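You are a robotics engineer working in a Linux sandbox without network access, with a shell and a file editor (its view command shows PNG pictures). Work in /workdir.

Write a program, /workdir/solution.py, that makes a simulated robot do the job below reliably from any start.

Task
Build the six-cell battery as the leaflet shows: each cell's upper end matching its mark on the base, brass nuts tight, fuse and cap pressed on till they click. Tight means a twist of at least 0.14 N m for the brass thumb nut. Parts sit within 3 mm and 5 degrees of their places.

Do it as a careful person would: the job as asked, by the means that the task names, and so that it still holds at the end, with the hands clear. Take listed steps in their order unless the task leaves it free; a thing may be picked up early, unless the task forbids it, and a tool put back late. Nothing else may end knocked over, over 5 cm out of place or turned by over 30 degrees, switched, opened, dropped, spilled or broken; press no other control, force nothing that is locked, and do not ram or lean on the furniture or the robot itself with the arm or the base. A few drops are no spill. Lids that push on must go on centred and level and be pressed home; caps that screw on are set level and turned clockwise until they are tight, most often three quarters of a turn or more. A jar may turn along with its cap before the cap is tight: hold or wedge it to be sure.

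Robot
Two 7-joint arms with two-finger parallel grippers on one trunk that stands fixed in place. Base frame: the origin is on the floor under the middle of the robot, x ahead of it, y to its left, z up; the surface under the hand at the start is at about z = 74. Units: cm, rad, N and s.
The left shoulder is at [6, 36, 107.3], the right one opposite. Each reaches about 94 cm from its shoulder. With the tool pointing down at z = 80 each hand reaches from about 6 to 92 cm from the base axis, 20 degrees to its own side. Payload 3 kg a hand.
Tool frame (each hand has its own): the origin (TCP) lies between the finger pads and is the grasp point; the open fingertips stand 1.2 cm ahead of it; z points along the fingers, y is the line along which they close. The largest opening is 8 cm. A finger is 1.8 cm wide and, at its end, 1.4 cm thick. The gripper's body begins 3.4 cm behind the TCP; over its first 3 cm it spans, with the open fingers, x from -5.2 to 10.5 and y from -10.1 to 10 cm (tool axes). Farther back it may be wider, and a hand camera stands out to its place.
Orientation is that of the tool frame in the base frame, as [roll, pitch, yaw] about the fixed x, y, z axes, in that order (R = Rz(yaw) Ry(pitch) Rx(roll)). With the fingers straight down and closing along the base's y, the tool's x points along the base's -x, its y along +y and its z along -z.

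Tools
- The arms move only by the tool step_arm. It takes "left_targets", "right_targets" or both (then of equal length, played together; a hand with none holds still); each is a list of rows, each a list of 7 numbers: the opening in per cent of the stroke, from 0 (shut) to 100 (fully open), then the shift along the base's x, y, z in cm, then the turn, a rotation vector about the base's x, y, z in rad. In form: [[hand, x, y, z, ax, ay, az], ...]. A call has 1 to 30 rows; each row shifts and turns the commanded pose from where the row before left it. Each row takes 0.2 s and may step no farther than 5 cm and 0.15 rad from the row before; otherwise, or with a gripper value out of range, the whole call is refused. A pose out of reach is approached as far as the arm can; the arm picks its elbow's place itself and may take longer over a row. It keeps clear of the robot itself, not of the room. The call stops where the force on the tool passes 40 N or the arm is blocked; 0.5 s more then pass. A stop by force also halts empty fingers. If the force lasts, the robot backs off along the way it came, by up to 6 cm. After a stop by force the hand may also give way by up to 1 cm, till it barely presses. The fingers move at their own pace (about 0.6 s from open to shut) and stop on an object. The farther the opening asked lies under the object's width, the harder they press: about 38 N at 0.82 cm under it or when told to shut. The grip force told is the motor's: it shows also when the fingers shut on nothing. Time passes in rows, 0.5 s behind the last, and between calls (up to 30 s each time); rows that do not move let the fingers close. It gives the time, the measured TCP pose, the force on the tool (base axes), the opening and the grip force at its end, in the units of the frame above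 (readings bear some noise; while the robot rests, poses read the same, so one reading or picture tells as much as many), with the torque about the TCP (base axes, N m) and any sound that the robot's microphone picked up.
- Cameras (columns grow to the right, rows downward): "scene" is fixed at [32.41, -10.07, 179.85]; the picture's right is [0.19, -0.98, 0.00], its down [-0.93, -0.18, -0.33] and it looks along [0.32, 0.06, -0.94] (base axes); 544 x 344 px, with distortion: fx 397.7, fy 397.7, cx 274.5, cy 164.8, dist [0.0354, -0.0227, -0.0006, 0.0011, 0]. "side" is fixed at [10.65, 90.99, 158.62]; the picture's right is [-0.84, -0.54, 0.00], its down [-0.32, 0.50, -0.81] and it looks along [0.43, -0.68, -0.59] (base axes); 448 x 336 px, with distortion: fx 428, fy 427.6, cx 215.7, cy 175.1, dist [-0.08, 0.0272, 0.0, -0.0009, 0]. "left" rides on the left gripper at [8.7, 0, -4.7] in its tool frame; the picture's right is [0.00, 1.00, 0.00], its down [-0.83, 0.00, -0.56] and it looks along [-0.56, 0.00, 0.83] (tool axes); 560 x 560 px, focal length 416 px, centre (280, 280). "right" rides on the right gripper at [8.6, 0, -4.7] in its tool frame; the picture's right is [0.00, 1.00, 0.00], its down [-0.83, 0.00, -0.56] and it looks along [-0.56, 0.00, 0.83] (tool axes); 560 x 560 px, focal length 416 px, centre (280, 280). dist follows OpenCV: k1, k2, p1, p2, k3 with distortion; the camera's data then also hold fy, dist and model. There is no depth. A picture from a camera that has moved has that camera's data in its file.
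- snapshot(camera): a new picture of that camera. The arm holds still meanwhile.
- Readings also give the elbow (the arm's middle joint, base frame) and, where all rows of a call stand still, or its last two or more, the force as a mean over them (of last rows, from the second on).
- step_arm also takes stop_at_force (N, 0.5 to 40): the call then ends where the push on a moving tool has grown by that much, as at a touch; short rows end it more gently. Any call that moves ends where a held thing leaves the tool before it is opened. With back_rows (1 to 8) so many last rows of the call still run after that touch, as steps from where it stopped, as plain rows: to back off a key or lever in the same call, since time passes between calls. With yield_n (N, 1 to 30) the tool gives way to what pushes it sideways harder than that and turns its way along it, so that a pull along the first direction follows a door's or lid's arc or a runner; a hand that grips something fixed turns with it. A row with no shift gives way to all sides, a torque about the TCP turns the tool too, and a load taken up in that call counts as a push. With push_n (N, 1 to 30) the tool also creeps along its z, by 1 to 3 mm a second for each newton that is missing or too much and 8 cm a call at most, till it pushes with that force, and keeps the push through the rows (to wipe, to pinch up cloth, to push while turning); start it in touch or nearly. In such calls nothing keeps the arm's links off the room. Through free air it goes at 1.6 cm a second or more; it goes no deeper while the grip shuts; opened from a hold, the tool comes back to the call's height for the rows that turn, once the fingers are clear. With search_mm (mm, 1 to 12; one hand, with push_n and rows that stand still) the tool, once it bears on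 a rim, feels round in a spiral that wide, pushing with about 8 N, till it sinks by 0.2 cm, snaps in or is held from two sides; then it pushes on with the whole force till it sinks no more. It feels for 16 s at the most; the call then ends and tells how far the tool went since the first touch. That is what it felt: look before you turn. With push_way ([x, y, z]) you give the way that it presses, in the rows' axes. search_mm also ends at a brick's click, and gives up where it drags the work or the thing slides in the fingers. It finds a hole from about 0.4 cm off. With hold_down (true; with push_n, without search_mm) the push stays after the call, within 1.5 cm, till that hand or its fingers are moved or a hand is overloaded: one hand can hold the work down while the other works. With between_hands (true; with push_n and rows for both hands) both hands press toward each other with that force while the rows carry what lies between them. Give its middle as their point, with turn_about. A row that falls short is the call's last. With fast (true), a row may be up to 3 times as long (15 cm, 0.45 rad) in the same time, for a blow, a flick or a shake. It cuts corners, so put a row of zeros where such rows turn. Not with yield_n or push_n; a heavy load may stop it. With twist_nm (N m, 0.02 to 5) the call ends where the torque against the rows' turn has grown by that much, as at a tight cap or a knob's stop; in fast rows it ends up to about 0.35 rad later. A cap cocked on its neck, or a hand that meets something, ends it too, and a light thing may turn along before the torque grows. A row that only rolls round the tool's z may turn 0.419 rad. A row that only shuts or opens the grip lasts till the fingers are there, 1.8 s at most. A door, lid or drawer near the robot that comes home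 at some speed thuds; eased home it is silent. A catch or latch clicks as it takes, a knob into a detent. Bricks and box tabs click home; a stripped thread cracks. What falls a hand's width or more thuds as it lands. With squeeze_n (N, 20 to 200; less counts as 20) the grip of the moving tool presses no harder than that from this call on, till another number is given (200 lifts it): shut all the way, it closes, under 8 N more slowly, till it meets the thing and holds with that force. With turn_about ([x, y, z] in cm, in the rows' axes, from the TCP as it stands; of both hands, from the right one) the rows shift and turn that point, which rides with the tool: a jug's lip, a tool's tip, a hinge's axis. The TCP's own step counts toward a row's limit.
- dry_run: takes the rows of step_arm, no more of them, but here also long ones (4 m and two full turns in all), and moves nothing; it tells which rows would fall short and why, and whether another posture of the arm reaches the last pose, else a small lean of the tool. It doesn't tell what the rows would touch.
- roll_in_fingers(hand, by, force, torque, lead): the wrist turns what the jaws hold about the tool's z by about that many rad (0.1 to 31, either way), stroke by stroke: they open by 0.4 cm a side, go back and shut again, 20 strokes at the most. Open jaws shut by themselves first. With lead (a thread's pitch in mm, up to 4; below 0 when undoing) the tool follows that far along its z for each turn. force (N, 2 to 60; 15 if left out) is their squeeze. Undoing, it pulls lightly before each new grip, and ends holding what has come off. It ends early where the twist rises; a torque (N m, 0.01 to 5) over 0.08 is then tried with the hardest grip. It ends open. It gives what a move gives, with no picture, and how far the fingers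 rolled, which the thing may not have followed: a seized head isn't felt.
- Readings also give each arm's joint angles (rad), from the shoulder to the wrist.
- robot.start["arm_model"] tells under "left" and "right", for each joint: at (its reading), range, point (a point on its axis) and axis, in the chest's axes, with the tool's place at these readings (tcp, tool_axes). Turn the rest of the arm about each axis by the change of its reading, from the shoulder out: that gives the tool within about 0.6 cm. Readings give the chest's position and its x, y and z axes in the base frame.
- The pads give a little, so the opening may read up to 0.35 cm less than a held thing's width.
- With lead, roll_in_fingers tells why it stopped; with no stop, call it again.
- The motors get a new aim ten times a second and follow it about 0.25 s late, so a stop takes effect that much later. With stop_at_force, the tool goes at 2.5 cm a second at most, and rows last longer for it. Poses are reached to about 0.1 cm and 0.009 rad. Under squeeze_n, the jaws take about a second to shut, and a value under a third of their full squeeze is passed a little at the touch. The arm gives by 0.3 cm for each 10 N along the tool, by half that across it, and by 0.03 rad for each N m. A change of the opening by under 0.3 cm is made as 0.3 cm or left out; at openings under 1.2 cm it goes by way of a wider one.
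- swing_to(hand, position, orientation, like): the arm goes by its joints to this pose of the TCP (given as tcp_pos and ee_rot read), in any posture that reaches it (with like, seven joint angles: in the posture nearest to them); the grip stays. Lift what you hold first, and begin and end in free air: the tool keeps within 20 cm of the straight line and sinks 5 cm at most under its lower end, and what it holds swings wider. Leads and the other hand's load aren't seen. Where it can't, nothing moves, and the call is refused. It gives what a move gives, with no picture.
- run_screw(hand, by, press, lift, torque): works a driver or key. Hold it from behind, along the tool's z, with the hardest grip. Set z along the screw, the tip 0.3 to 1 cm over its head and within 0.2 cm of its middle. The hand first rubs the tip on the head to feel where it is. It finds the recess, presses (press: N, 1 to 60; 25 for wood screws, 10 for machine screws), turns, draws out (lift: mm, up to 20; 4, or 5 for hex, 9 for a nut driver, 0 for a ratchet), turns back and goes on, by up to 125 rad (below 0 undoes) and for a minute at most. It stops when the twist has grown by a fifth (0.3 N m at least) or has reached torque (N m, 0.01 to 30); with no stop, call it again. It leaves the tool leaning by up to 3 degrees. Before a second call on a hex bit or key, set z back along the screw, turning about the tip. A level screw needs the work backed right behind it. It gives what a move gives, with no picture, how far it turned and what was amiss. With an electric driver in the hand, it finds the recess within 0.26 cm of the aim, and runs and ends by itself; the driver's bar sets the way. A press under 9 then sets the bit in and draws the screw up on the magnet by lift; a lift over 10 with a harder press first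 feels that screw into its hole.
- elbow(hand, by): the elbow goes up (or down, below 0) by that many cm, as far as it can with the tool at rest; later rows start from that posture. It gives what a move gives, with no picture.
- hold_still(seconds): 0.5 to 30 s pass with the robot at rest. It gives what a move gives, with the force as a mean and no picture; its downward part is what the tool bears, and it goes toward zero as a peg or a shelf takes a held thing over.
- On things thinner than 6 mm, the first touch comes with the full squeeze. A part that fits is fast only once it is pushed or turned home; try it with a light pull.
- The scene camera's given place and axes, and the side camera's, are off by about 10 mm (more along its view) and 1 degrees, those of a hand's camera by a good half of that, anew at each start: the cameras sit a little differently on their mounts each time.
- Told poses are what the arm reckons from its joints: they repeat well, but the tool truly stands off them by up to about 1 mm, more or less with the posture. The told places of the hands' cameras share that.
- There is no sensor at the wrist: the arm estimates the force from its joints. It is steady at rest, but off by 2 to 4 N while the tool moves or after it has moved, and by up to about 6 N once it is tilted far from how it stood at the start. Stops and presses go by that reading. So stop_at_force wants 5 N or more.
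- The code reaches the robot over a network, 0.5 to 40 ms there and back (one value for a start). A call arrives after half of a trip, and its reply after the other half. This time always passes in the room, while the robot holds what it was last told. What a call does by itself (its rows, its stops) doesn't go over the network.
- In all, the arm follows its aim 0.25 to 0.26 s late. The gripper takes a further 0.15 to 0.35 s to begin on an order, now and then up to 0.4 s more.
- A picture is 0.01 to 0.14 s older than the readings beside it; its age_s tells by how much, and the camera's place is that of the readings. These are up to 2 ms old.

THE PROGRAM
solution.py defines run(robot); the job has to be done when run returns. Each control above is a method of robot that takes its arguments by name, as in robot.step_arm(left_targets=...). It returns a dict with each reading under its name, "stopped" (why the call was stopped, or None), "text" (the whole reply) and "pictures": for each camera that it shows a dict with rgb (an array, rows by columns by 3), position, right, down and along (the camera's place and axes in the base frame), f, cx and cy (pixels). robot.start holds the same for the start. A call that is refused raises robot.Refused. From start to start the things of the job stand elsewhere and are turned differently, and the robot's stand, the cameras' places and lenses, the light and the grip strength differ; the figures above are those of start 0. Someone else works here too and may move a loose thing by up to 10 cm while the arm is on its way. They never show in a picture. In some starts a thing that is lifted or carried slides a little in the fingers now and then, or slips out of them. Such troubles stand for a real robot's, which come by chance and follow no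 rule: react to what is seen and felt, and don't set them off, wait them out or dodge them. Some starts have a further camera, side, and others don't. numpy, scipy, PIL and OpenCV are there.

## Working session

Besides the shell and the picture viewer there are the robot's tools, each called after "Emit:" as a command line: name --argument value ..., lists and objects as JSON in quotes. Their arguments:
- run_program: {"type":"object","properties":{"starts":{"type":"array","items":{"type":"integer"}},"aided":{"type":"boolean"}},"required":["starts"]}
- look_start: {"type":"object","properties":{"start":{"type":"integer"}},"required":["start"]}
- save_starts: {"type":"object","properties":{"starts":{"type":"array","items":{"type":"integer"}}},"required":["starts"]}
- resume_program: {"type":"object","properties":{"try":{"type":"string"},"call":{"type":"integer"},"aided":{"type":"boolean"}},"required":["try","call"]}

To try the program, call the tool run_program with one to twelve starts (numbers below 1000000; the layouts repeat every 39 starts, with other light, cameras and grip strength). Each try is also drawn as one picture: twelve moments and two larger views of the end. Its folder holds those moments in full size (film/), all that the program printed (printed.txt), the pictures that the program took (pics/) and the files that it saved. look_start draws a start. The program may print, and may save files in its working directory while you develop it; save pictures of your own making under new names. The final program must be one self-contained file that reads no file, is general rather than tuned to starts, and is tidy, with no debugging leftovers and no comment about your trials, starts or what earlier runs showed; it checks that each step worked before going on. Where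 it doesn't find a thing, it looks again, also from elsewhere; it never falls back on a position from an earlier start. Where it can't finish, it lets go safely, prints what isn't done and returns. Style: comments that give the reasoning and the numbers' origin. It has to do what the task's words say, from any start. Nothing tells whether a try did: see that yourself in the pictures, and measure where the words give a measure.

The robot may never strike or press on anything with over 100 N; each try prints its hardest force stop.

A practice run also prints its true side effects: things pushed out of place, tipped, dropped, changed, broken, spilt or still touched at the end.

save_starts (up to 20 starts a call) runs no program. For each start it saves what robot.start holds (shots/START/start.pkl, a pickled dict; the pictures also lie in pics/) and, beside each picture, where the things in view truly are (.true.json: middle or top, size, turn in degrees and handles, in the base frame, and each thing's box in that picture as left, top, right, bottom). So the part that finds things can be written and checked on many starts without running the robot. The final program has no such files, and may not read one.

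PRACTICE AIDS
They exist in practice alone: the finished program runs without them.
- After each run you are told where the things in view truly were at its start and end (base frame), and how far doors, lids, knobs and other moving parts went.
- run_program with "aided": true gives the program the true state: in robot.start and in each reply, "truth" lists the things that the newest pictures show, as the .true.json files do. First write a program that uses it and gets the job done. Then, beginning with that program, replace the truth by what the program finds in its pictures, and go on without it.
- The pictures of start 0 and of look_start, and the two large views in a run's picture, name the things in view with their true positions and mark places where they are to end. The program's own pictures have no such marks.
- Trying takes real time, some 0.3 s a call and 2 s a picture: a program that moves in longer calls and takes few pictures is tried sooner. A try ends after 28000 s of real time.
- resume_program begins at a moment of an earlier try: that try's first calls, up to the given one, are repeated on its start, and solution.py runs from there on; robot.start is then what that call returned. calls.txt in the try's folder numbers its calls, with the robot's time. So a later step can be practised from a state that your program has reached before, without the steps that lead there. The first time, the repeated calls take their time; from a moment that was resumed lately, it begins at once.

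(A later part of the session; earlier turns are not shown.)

```bash
cd /workdir && wc -l src/* && grep -n "def best_drag" -A75 src/g_plan.py
```

```text
    78 src/_dbg.py
    84 src/a_geometry.py
   327 src/b_vision.py
   126 src/c_parts.py
   200 src/d_find.py
   105 src/e_room.py
   270 src/f_arm.py
   426 src/g_plan.py
   328 src/h_job.py
   379 src/i_build.py
    12 src/z_run.py
  2335 total
281:    def best_drag(self, part):
282-        """(cost, arm, tool pose, shift) for drawing a part to where it can be taken, or None.
283-
284-        The shut fingertips bear on its top, so the hand may stand at any turn, and needs no room beside it."""
285-        if part.kind in CELLS and not toppled(part.pose):
286-            return None
287-        relief, points, tips = self.relief(part), part.points, finger_points(0)
288-        touches = []
289-        for x, yaw, pitch in itertools.product((0, 5, -5)[:3 if part.kind.long else 1], ALL_ROUND, PITCHES):
290-            place = apply(part.pose, part.kind.middle + x * EX)
291-            place[2] = points[np.linalg.norm(points[:, :2] - place[:2], axis=1) < 1.2, 2].max()
292-            axes = tool_axes(yaw, lean_toward(yaw, pitch))
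293-            tool = pose(place - axes @ (-0.9 * np.sign(pitch), 0, TIP), axes)
294-            cost = crowding(relief, tool, 0)
295-            if cost is not None:
296-                touches += [(cost + abs(pitch) + 0.1 * abs(x) + strain(arm, tool), arm, tool)
297-                            for arm in self.arms if arm.might_reach(tool)]
298-        touches.sort(key=lambda touch: touch[0])
299-        ways = []
300-        for bearing, length in itertools.product(ALL_ROUND[::2], (3, 6, 10)):
301-            shift = length * np.array([np.cos(bearing), np.sin(bearing), 0])
302-            # Its first centimetre aside, the way has to be no higher than what the part lies on.
303-            swept = (points[::8] * (1, 1, 0) + np.linspace(shift / length, shift, length)[:, None]).reshape(-1, 3)
304-            swept[:, 2] = points[:, 2].min() + 0.3
305-            if headroom(relief.narrow, swept) > 0:
306-                in_the_way = np.mean(relief.clutter[map_cells(swept)] > swept[:, 2] - TABLE)
307-                ways.append((0.1 * length + 10 * in_the_way, shift))
308-        best = np.inf,
309-        for cost, shift in sorted(ways, key=lambda way: way[0]):
310-            pick = cost < best[0] - 1 and self.picks(Part(part.kind, shifted(part.pose, shift)), relief, False)
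311-            for more, arm, tool in touches[:40] if pick else ():
312-                end = shifted(tool, shift)
313-                if cost + pick[0][0] + more < best[0] and crowding(relief, end, 0) is not None and arm.reaches(tool, end):
314-                    best = cost + pick[0][0] + more, arm, tool, shift
315-        return best if best[0] < np.inf else None
316-
317-    def best_put(self, arm, step):
318-        """(spin, height of release) for the part in the hand, or None if it can't go on as it is held."""
319-        for _, spin, height in puts(arm, arm.held, step, self.battery.pose, self.relief(arm.load)):
320-            goal = step.place(self.battery.pose, height, spin) @ inverse(arm.held)
321-            if arm.reaches(shifted(goal, 5 * EZ), goal):
322-                return spin, height
323-        return None
324-
325-    def best_spot(self, arm, part, lie, resting, opening, first_cost, judge):
326-        """(cost, tool pose) for setting a part down on the bare table, or None.
327-
328-        first_cost rates a spot quickly; judge, which is slow, rates the part lying there."""
329-        relief = self.relief(part)
330-        taken = cv2.dilate(((relief.narrow > 0) | ~self.room.bare).astype(np.uint8), disc(1.5))
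331-        footprint = apply(lie, part.kind.surface[::len(part.kind.surface) // 150])
332-        options = []
333-        for x, y in itertools.product(np.arange(40, 74, 2.0), np.arange(-30, 27, 2.0)):
334-            here = []
335-            for yaw in yaw_of(part.pose) + np.arange(12) * 30 * DEG:
336-                spot = level((x, y, TABLE), yaw)
337-                tool = spot @ resting
338-                if not taken[map_cells(apply(spot, footprint))].any() and arm.might_reach(tool):
339-                    cost = crowding(relief, tool, opening)
340-                    if cost is not None and arm.wrist_clear(relief, tool):
341-                        lying = Part(part.kind, spot @ lie)
342-                        here.append((cost + strain(arm, tool) + first_cost(lying), tool, lying))
343-            options += sorted(here, key=lambda option: option[0])[:None if part.kind.alike or toppled(lie) else 1]
344-        best = np.inf, None
345-        for cost, tool, lying in sorted(options, key=lambda option: option[0])[:60]:
346-            # Good enough is good enough: each judgement takes a few dry runs.
347-            if cost + 1.0 > best[0]:
348-                break
349-            cost += judge(lying)
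350-            if cost < best[0] and arm.reaches(shifted(tool, 8 * EZ), tool):
351-                best = cost, tool
352-        return None if best[1] is None else best
353-
354-    def staging_spot(self, arm, step):
355-        """Where to set the part in the hand down: ready for this step, or else out of the way."""
356-        part = arm.load
```

```bash
cd /workdir && cat src/a_geometry.py src/c_parts.py src/e_room.py src/z_run.py src/_dbg.py build.py
```

```text
import copy
import itertools

import cv2
import numpy as np
from scipy import ndimage
from scipy.spatial import ConvexHull, cKDTree
from scipy.spatial.transform import Rotation

# ---------------------------------------------------------------------------
# Geometry. Lengths are in cm, angles in rad, poses are 4 x 4 matrices.
# ---------------------------------------------------------------------------

EX, EY, EZ = np.eye(3)
DEG = np.pi / 180


def unit(v):
    return v / np.maximum(np.linalg.norm(v, axis=-1, keepdims=True), 1e-12)


def wrap(angle):
    return (angle + np.pi) % (2 * np.pi) - np.pi


def turn(rotvec):
    return cv2.Rodrigues(np.asarray(rotvec, float))[0]


def rotvec_of(axes):
    return Rotation.from_matrix(axes).as_rotvec()


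def pose(place=(0, 0, 0), axes=None):
    result = np.eye(4)
    result[:3, 3] = place
    if axes is not None:
        result[:3, :3] = axes
    return result


def level(place, yaw):
    return pose(place, turn(EZ * yaw))


def inverse(p):
    return pose(-p[:3, :3].T @ p[:3, 3], p[:3, :3].T)


def apply(p, points):
    return np.asarray(points, float) @ p[:3, :3].T + p[:3, 3]


def shifted(p, shift):
    return pose(p[:3, 3] + shift, p[:3, :3])


def at_height(p, z):
    return shifted(p, EZ * (z - p[2, 3]))


def nudged(p, step):
    """The pose moved by step = (shift, rotation vector), in its own axes."""
    return p @ pose(step[:3], turn(step[3:]))


def difference(a, b):
    """The step that nudges pose a to pose b."""
    d = inverse(a) @ b
    return np.r_[d[:3, 3], rotvec_of(d[:3, :3])]


def yaw_of(p):
    return np.arctan2(p[1, 0], p[0, 0])


def tilt_of(p):
    return np.arccos(np.clip(p[2, 2], -1, 1))


def distance(a, b):
    return float(np.linalg.norm(np.asarray(a, float) - b))


# ---------------------------------------------------------------------------
# The kit, as measured in close-up pictures. In each part's frame z is up from its
# underside, and x runs along the battery.
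# ---------------------------------------------------------------------------

TABLE = 74.0


class Kind:
    """A kind of part: its prisms, the main body first.

    alike: how many turns about its z look the same (0 if it is round).
    sign: the prism that gives it away from above.
    floor: the least score that counts as a find; a clear view scores twice that."""

    def __init__(self, name, shape, alike, sign=0, floor=0.36):
        self.name, self.shape, self.alike, self.sign, self.floor = name, shape, alike, sign, floor
        self.faces = [prism.faces(0.25) for prism in shape]
        self.surface = np.vstack(self.faces)[:, :3]
        self.middle = np.r_[shape[0].corners.mean(0), (shape[0].low + shape[0].high) / 2]
        self.corners = self.surface[ConvexHull(self.surface).vertices]
        self.long = np.ptp(self.surface[:, 0]) > 10

    def lie(self, where):
        """The part's pose in the frame of the side that it rests on: its own frame if it is upright.

        Otherwise that frame's origin is under its middle, and its top points along x, or down."""
        up = where[2, :3]
        if not toppled(where):
            return np.eye(4)
        side = unit(up * (1, 1, 0))
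        if self.alike:
            side = np.sign(side) * np.eye(3)[np.abs(side).argmax()]
        axes = turn(np.pi * EX) if up[2] < -0.7 else np.array([EZ, np.cross(side, EZ), side])
        return pose(-np.r_[axes[:2] @ self.middle, (self.corners @ axes[2]).min()], axes)

    def rest_frame(self, where):
        return where @ inverse(self.lie(where))

    def flat(self, where, height=None):
        """The nearest pose that rests flat on a side: at a height, or with the middle where it is."""
        lie = self.lie(where)
        frame = level(apply(where, self.middle), yaw_of(self.rest_frame(where))) @ pose(-apply(lie, self.middle))
        return (frame if height is None else at_height(frame, height)) @ lie

    def over_table(self, where):
        return shifted(where, max(TABLE - apply(where, self.corners)[:, 2].min(), 0) * EZ)

    def lies(self):
        """The ways to rest: upright, on a side, upside down. The fuse looks the same on both faces."""
        turns = [0 * EX, np.pi / 2 * EY, *[np.pi / 2 * EX] * bool(self.alike), *[np.pi * EX] * (self is not FUSE)]
        return [self.lie(pose(axes=turn(rotvec))) for rotvec in turns]

    def turned(self, where, rotvec):
        """The pose turned about the part's middle, in the axes of its rest frame."""
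        return where @ pose(self.middle, turn(rotvec @ self.lie(where)[:3, :3])) @ pose(-self.middle)


def toppled(where):
    return where[2, 2] < 0.7


POST_X, POST_TOP, NUT_SEAT = 8.2, 10.8, 10.0
CELL_X = np.arange(6) * 2.4 - 6
MARK_Y = -2.0
SOCKET_X, FUSE_X = -4.0, 3.2
POST_HOLES = [circle(0.56, (x, 0)) for x in (-POST_X, POST_X)]
POSTS = [rod('metal', 0.5, 1.0, POST_TOP - 0.1, (x, 0)) for x in (-POST_X, POST_X)]


def cell(name, bottom, top):
    return Kind(name, [rod('green', 2.1, 1.1, 5.9), rod(bottom, 2.1, 0.08, 1.1), rod(top, 2.1, 5.9, 6.9),
                       rod(top, 1.9, 6.95, 7.0, rims=[circle(0.96)])], 0, sign=2, floor=0.24)


BASE = Kind('base', [Prism('orange', 19.2, 5.2, 0.2, 1.0, 0.6,
                           rims=[outline(1.8, 0.9, 0, (x, MARK_Y)) for x in CELL_X]), *POSTS], 1)
LINK = Kind('link strip', [Prism('blue', 18, 2.8, 0, 0.6, 0.3, rims=[
    *POST_HOLES, *[outline(3.8, 1.2, 0.45, (x, 0)) for x in (-4.8, 0, 4.8)]])], 2)
BLACK = Kind('black holder', [Prism('black', 18, 2.8, 0, 1.2, 0.3, rims=[
    *POST_HOLES, *[circle(2.17, (x, 0)) for x in CELL_X]])], 2)
GREY = Kind('grey holder', [Prism('grey', 18, 2.8, 0, 1.2, 0.3, rims=[
    *POST_HOLES, *[circle(1.58, (x, 0)) for x in CELL_X]])], 2)
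BOARD = Kind('contact board', [
    Prism('green', 18, 2.8, 0, 0.2, 0.3, rims=[*POST_HOLES, *[outline(0.84, 1.4, 0, (x, 0)) for x in (-6.4, 6.4)]]),
    Prism('brass', 1.6, 0.84, 0.2, 2.0, 0.05, (SOCKET_X, 0), spacing=0.15),
    Prism('black', 3.6, 1.4, 0.2, 1.7, 0.1, (FUSE_X, 0))], 1, floor=0.3)
COVER = Kind('cover', [Prism('orange', 18.4, 3.2, 0, 1.0, 0.5, rims=[
    *POST_HOLES, outline(1.72, 0.95, 0, (SOCKET_X, 0)), outline(3.76, 1.52, 0, (FUSE_X, 0))])], 1)
# Cells are named for the end that is up: red is plus, black is minus.
PLUS, MINUS = cell('plus cell', 'black', 'red'), cell('minus cell', 'red', 'black')
NUT = Kind('nut', [rod('brass', 1.98, 0.38, 1.12, spacing=0.15),
                   rod('brass', 1.3, 0, 0.38, spacing=0.15, under=[circle(0.61)]),
                   rod('brass', 1.88, 1.14, 1.2, rims=[circle(0.61)], spacing=0.1)], 0)
CAP = Kind('cap', [Prism('red', 2.15, 1.35, 0.03, 1.56, 0.17, spacing=0.12, under=[outline(1.7, 0.92, spacing=0.12)])],
           2, floor=0.42)
# The fuse is described lying flat, with its blades along +y; FUSE_UP stands it on its body's foot.
FUSE = Kind('fuse', [Prism('purple', 2.85, 1.95, 0.03, 0.87, 0.05, (0, -0.6), spacing=0.15),
                     *[Prism('metal', 0.8, 1.2, 0.39, 0.51, 0, (x, 1.0), spacing=0.15) for x in (-0.8, 0.8)]], 1)
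FUSE_UP = pose(axes=turn(-np.pi / 2 * EX)) @ pose((0, -0.4, -0.45))
CELLS, SMALL = (PLUS, MINUS), (NUT, CAP, FUSE)
# Tall parts come first: knowing them tells which views of the others are hidden.
KIT = (*CELLS, LINK, BLACK, GREY, BOARD, COVER, *SMALL)


class Part:
    def __init__(self, kind, where):
        self.kind, self.pose = kind, where
        # Whether it has been measured from close by, and found to lie flat.
        self.inspected, self.square = False, False

    @property
    def middle(self):
        return apply(self.pose, self.kind.middle)

    @property
    def points(self):
        return apply(self.pose, self.kind.surface)

    def solids(self, margin=0.1):
        shape = [rod(None, 2.1, 0, 7)] if self.kind in CELLS else self.kind.shape
        return [prism.solid(self.pose, margin) for prism in shape]

    def gap(self, points):
        """The least distance from this part's surface to any of the points."""
        return np.min(cKDTree(self.points).query(points)[0])
# ---------------------------------------------------------------------------
# What else stands on the bench
# ---------------------------------------------------------------------------

# The leaflets lean back by 30 degrees and reach some 26 cm over the table.
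LEAFLET_WAY, LEAFLET_TOP = np.array([np.sin(30 * DEG), 0, np.cos(30 * DEG)]), 26
LEAFLET_FEET = np.arange(70, 110, 0.5)


def disc(radius):
    return cv2.getStructuringElement(cv2.MORPH_ELLIPSE, (2 * round(radius / MAP_STEP) + 1,) * 2)


def map_cells(points):
    cells = np.rint((points[..., :2] - MAP_CORNER) / MAP_STEP).astype(int)
    return np.clip(cells[..., 0], 0, MAP_SIZE[0] - 1), np.clip(cells[..., 1], 0, MAP_SIZE[1] - 1)


def agreement(views, corners, down, rows):
    """For each place on parallel planes: how many pairs of views agree on a pattern, and see it.

    The cameras stood mostly side by side, so it is the changes along y that tell depth."""
    totals = np.zeros((len(corners), rows, MAP_SIZE[1], 3), np.float32)
    own, counts = np.zeros((2, len(corners), rows, MAP_SIZE[1]), np.float32)
    for view in views:
        image = np.dstack([np.sqrt(cv2.GaussianBlur(view.rgb, (0, 0), 1.2) / view.camera.white), past_hand(view)])
        for k, corner in enumerate(corners):
            layer = on_plane(view, image, corner, down, rows)
            seen = cv2.erode((layer[..., 3] > 0.99).astype(np.float32), np.ones((9, 9)))
            slope = cv2.Sobel(layer[..., :3], -1, 1, 0, scale=1 / 8)
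            energy = np.einsum('ijk,ijk->ij', slope, slope)
            # The small term keeps the grain on plain surfaces from counting as a pattern.
            gain = seen / np.sqrt(cv2.blur(energy, (7, 7)) + 2e-4)
            totals[k] += slope * gain[..., None]
            own[k] += energy * gain ** 2
            counts[k] += seen
    pairs = np.einsum('hijk,hijk->hij', totals, totals) - own
    return np.array([cv2.blur(layer, (7, 7)) for layer in pairs]), counts * (counts - 1)


def leaflet_pairs(views):
    """The agreement in each upright band of the planes that the leaflets might stand in."""
    corners = [np.r_[x, MAP_CORNER[1], TABLE] + 2 * LEAFLET_WAY for x in LEAFLET_FEET]
    return np.array([cv2.blur(pairs.mean(1), (3, 1)) for pairs in agreement(views, corners, LEAFLET_WAY, 60)])


def leaflet_heights(pairs):
    """The leaflets' feet stand in one line; there is a gap only where it is seen to be blank."""
    columns, last = np.arange(MAP_SIZE[1]), len(LEAFLET_FEET) - 1
    lines = [np.clip(np.rint(k + skew * (columns / MAP_SIZE[1] - 0.5)), 0, last).astype(int)
             for k in range(last + 1) for skew in range(-30, 31, 2)]
    line = max(lines, key=lambda line: np.sum(pairs[0, line, columns] / (pairs[1, line, columns] + 6)))
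    agreeing, seeing = pairs[:, line, columns]
    # On print, 0.3 to 0.7 of the pairs agree. A gap has under 0.2 for 2.7 cm, and ends where the print begins.
    blank, faint = (agreeing < share * (seeing - 2) for share in (0.2, 0.42))
    gaps = ndimage.binary_propagation(ndimage.binary_erosion(blank, iterations=4), mask=faint)
    heights = (MAP_XY[..., 0] - LEAFLET_FEET[line]) * LEAFLET_WAY[2] / LEAFLET_WAY[0]
    # The window of 7 cells has narrowed the gaps.
    return np.clip(heights, 0, LEAFLET_TOP) * ~ndimage.binary_dilation(gaps, iterations=2)


class Room:
    """Maps of heights over the table without the kit: the leaflets, and the low clutter.

    The clutter's map is only good to a centimetre or so: it guides choices, but rules none out."""

    def __init__(self, views, parts, before=None):
        # The leaflets stay where they are, so each survey adds to what is known of them.
        self.pairs = leaflet_pairs(views) + (before.pairs if before else 0)
        self.leaflets = leaflet_heights(self.pairs)
        heights = np.arange(0, 7, 0.4)
        corners = [np.r_[MAP_CORNER, TABLE + height] for height in heights]
        agreeing, seeing = agreement(views, corners, EX, MAP_SIZE[0])
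        scores = agreeing / np.maximum(seeing, 6)
        clutter = np.where(scores.max(0) > 0.45, heights[scores.argmax(0)], 0).astype(np.float32)
        clutter = np.maximum(cv2.medianBlur(clutter, 5), 0.6 * (paint_maps(views, 'wood', [0.6])[0] > 0.5))
        bare = paint_maps(views, 'table', [0])[0] > 0.55
        for part in parts:
            under = np.full(MAP_SIZE, 99, np.float32)
            np.minimum.at(under, map_cells(part.points), part.points[:, 2] - TABLE)
            clutter = np.minimum(clutter, cv2.erode(under, disc(1.8)))
            if tilt_of(part.pose) < 2 * DEG and part.pose[2, 3] < TABLE + 0.3:
                bare |= cv2.erode(under, disc(1.2)) < 99
        self.clutter = clutter.astype(np.float32)
        # The floor may look like the table, which is 59 cm deep up to the leaflets' feet.
        depth = MAP_XY[self.leaflets > 0][:, 0].min() - MAP_XY[..., 0]
        bare &= (self.clutter < 0.5) & (depth > 0) & (depth < 54)
        self.bare = cv2.morphologyEx(bare.astype(np.uint8), cv2.MORPH_CLOSE, disc(0.6)) > 0


class Relief:
    """Heights that the hand has to stay over, with a narrow and a wide margin to the sides."""

    def __init__(self, room, parts):
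        heights = room.leaflets.astype(np.float32)
        for part in parts:
            points = part.points
            np.maximum.at(heights, map_cells(points), points[:, 2] - TABLE)
        self.narrow, self.wide = cv2.dilate(heights, disc(0.3)), cv2.dilate(heights, disc(1.2))
        self.clutter = room.clutter


def headroom(heights, points):
    """By how much the lowest of the points stays over a map of heights."""
    return float(np.min(points[:, 2] - TABLE - heights[map_cells(points)]))
def run(robot):
    robot = prepare(robot)  #DBG
    job = Job(robot)
    restore(job)  #DBG
    try:
        job.build()
        print('The battery is built.')
    except (Failure, robot.Refused) as failure:
        left = [step.kind.name for step in STEPS[job.done:]] + ['tightening the nuts'] * (not job.tight)
        print(f'Stopped because {failure}. Not done: {", ".join(left)}.')
    job.withdraw()
    truth(job, 'all')  #DBG
import pickle as _pickle, time as _time, re as _re
np.set_printoptions(precision=3, suppress=True, linewidth=200)
_T0 = _time.time()
_KEPT = []
def log(*a):
    with open('log.txt', 'a') as f:
        print(f'{_time.time()-_T0:6.1f}', *a, file=f)
def brief(r, a=None):
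    sides = [s for s in ('left', 'right') if a is None or s + '_targets' in a or a.get('hand') == s]
    t = r.get('text', '')
    extra = [l for l in t.split('\n') if not _re.match(r'(left|right)[_ ]|time_s|chest', l)]
    return f"t={r.get('time_s')} " + ' '.join(f"{s[0].upper()}{r.get(s+'_tcp_pos')} F{r.get(s+'_ft_force')} w{r.get(s+'_width')} J{np.round(r.get(s+'_joint angles'),1).tolist()}" for s in sides) + ' | ' + ' / '.join(extra)[:700]
def keep(arm, picture):
    _KEPT.append(dict(side=arm.side, pic={k: v for k, v in picture.items() if k != 'rgb'}, tool=arm.pose, width=arm.width, mount=arm.camera.mount.copy(), seat=arm.camera.seat, white=arm.camera.white))
    _pickle.dump(_KEPT, open('kept.pkl', 'wb'))
    log('    picture', len(_KEPT) - 1, arm.side)
QUICK = False
def report(job):
    b = job.bench
    log('FOUND', ' '.join(f"{p.kind.name[:5]}{np.round(p.middle,1)}t{tilt_of(p.pose)/DEG:.0f}s{getattr(p,'score',0):.2f}" for p in (b.battery, *b.loose)))
    _pickle.dump(dict(parts=[(p.kind.name, p.pose) for p in (b.battery, *b.loose)], room=b.room.__dict__,
                      cameras={a.side: (a.camera.mount, a.camera.white) for a in job.arms}), open(f'bench{job.surveys}.pkl', 'wb'))
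def truth(job, word):
    r = job.rig.robot.snapshot(camera='scene')
    if 'truth' in r:
        log('TRUTH', ' '.join(f"{t['name'].replace('battery ','').replace('lithium ','').replace('brass thumb ','')}{t['centre']}y{t.get('yaw',0):.0f}t{t.get('tilt')}" for t in r['truth'] if any(w in t['name'] for w in (('battery base', 'link', 'cell', 'contact', 'battery cover', 'brass', 'fuse', 'socket cap') if word == 'all' else (word.split()[-1], 'battery base')))))
class Counting:
    def __init__(self, robot, first=0):
        self._robot, self.calls, self.Refused, self.start = robot, first, robot.Refused, robot.start
        globals()["_T0"] = _time.time()
    def __getattr__(self, name):
        def call(**k):
            self.calls += 1
            if _time.time() - _T0 > LIMIT and not getattr(Counting, 'over', 0):
                Counting.over = 1
                raise Failure('out of real time')
            r = getattr(self._robot, name)(**k)
            if name == 'dry_run' and 'every row' not in r['text']: log('    DRY', r['text'][:200].replace('\n', ' '))
            return r
        return call
LIMIT = 1500
def _pack(p):
    return p and (BUILT.index(p.kind) if p.kind in BUILT else p.kind.name, {k: v for k, v in p.__dict__.items() if k != 'kind'})
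def _unpack(t):
    if not t: return None
    p = Part(BUILT[t[0]] if isinstance(t[0], int) else [k for k in KIT if k.name == t[0]][0], None)
    p.__dict__.update(t[1])
    return p
def checkpoint(job):
    b, n = job.bench, job.rig.robot.calls
    if b.room is None: return
    log('STATE', n, job.done)
    _pickle.dump(dict(job={k: v for k, v in job.__dict__.items() if k not in ('rig', 'arms', 'bench')}, heard=job.rig.heard[-2000:],
        battery=_pack(b.battery), loose=[_pack(p) for p in b.loose], blocked=b.blocked, decoys=[_pack(p) for p in b.decoys], room=f'bench{job.surveys}.pkl',
        arms=[dict(opening=a.opening, camera=a.camera.__dict__, load=_pack(a.load), held=a.held, bias=a.bias, equations=a.equations, aim=a.aim) for a in job.arms]), open(f'state{n}.pkl', 'wb'))
def prepare(robot):
    robot = Counting(robot, RESUME[1] if RESUME else 0)
    if RESUME:
        l, r = robot.snapshot(camera='left'), robot.snapshot(camera='right')
        robot.start = {**robot.hold_still(seconds=0.5), 'pictures': {**l['pictures'], **r['pictures']}}
    return robot
def restore(job):
    if not RESUME: return
    folder, n = RESUME
    s = _pickle.load(open(f'{folder}/state{n}.pkl', 'rb')); b = job.bench
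    job.__dict__.update(s['job']); job.rig.heard = s['heard']
    b.battery, b.loose, b.blocked = _unpack(s['battery']), [_unpack(t) for t in s['loose']], s['blocked']
    b.decoys = [_unpack(t) for t in s.get("decoys", [])]
    b.room = Room.__new__(Room); b.room.__dict__ = _pickle.load(open(f"{folder}/{s['room']}", 'rb'))['room']
    b.room.__dict__.setdefault('pairs', 0)
    for a, t in zip(job.arms, s['arms']):
        a.opening, a.load, a.held = t["opening"], _unpack(t["load"]), t["held"]
        a.bias, a.equations = t.get('bias', a.bias), t.get('equations', a.equations)
        a.aim = a.pose if t["aim"] is None or distance(t["aim"][:3, 3], a.pose[:3, 3]) > 0.3 else t["aim"]; a.camera.__dict__.update(t['camera'])
        if a.load and a.load.kind in BUILT: a.load = b.battery
    report(job)
    return job
RESUME = None
import sys,glob
# python3 build.py [experiment.py] [--final]
final='--final' in sys.argv
args=[a for a in sys.argv[1:] if not a.startswith('--')]
parts=[open(f).read() for f in sorted(glob.glob('/workdir/src/[a-y]_*.py'))]
tail="".join(open(a).read() for a in args) if args else open('/workdir/src/z_run.py').read()
if not final: parts.insert(1,open('/workdir/src/_dbg.py').read())
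s=''.join(p.rstrip('\n')+'\n\n\n' for p in parts)+tail
opt=dict(a[2:].split('=') for a in sys.argv[1:] if a.startswith('--') and '=' in a)
if 'resume' in opt:
    r,n=opt['resume'].split(':'); r=sorted(glob.glob(f'/workdir/runs/{r}*'))[0]; s=s.replace('RESUME = None',f'RESUME = ({r!r}, {n})'); print(r,n)
if '--quick' in sys.argv: s=s.replace('QUICK = False','QUICK = True')
if 'limit' in opt: s=s.replace('LIMIT = 1500','LIMIT = '+opt['limit'])
if final: s=''.join(l for l in s.splitlines(True) if not l.rstrip().endswith('#DBG'))
open('/workdir/solution.py','w').write(s)
compile(s,'solution.py','exec'); print(len(s.splitlines()),'lines')
```

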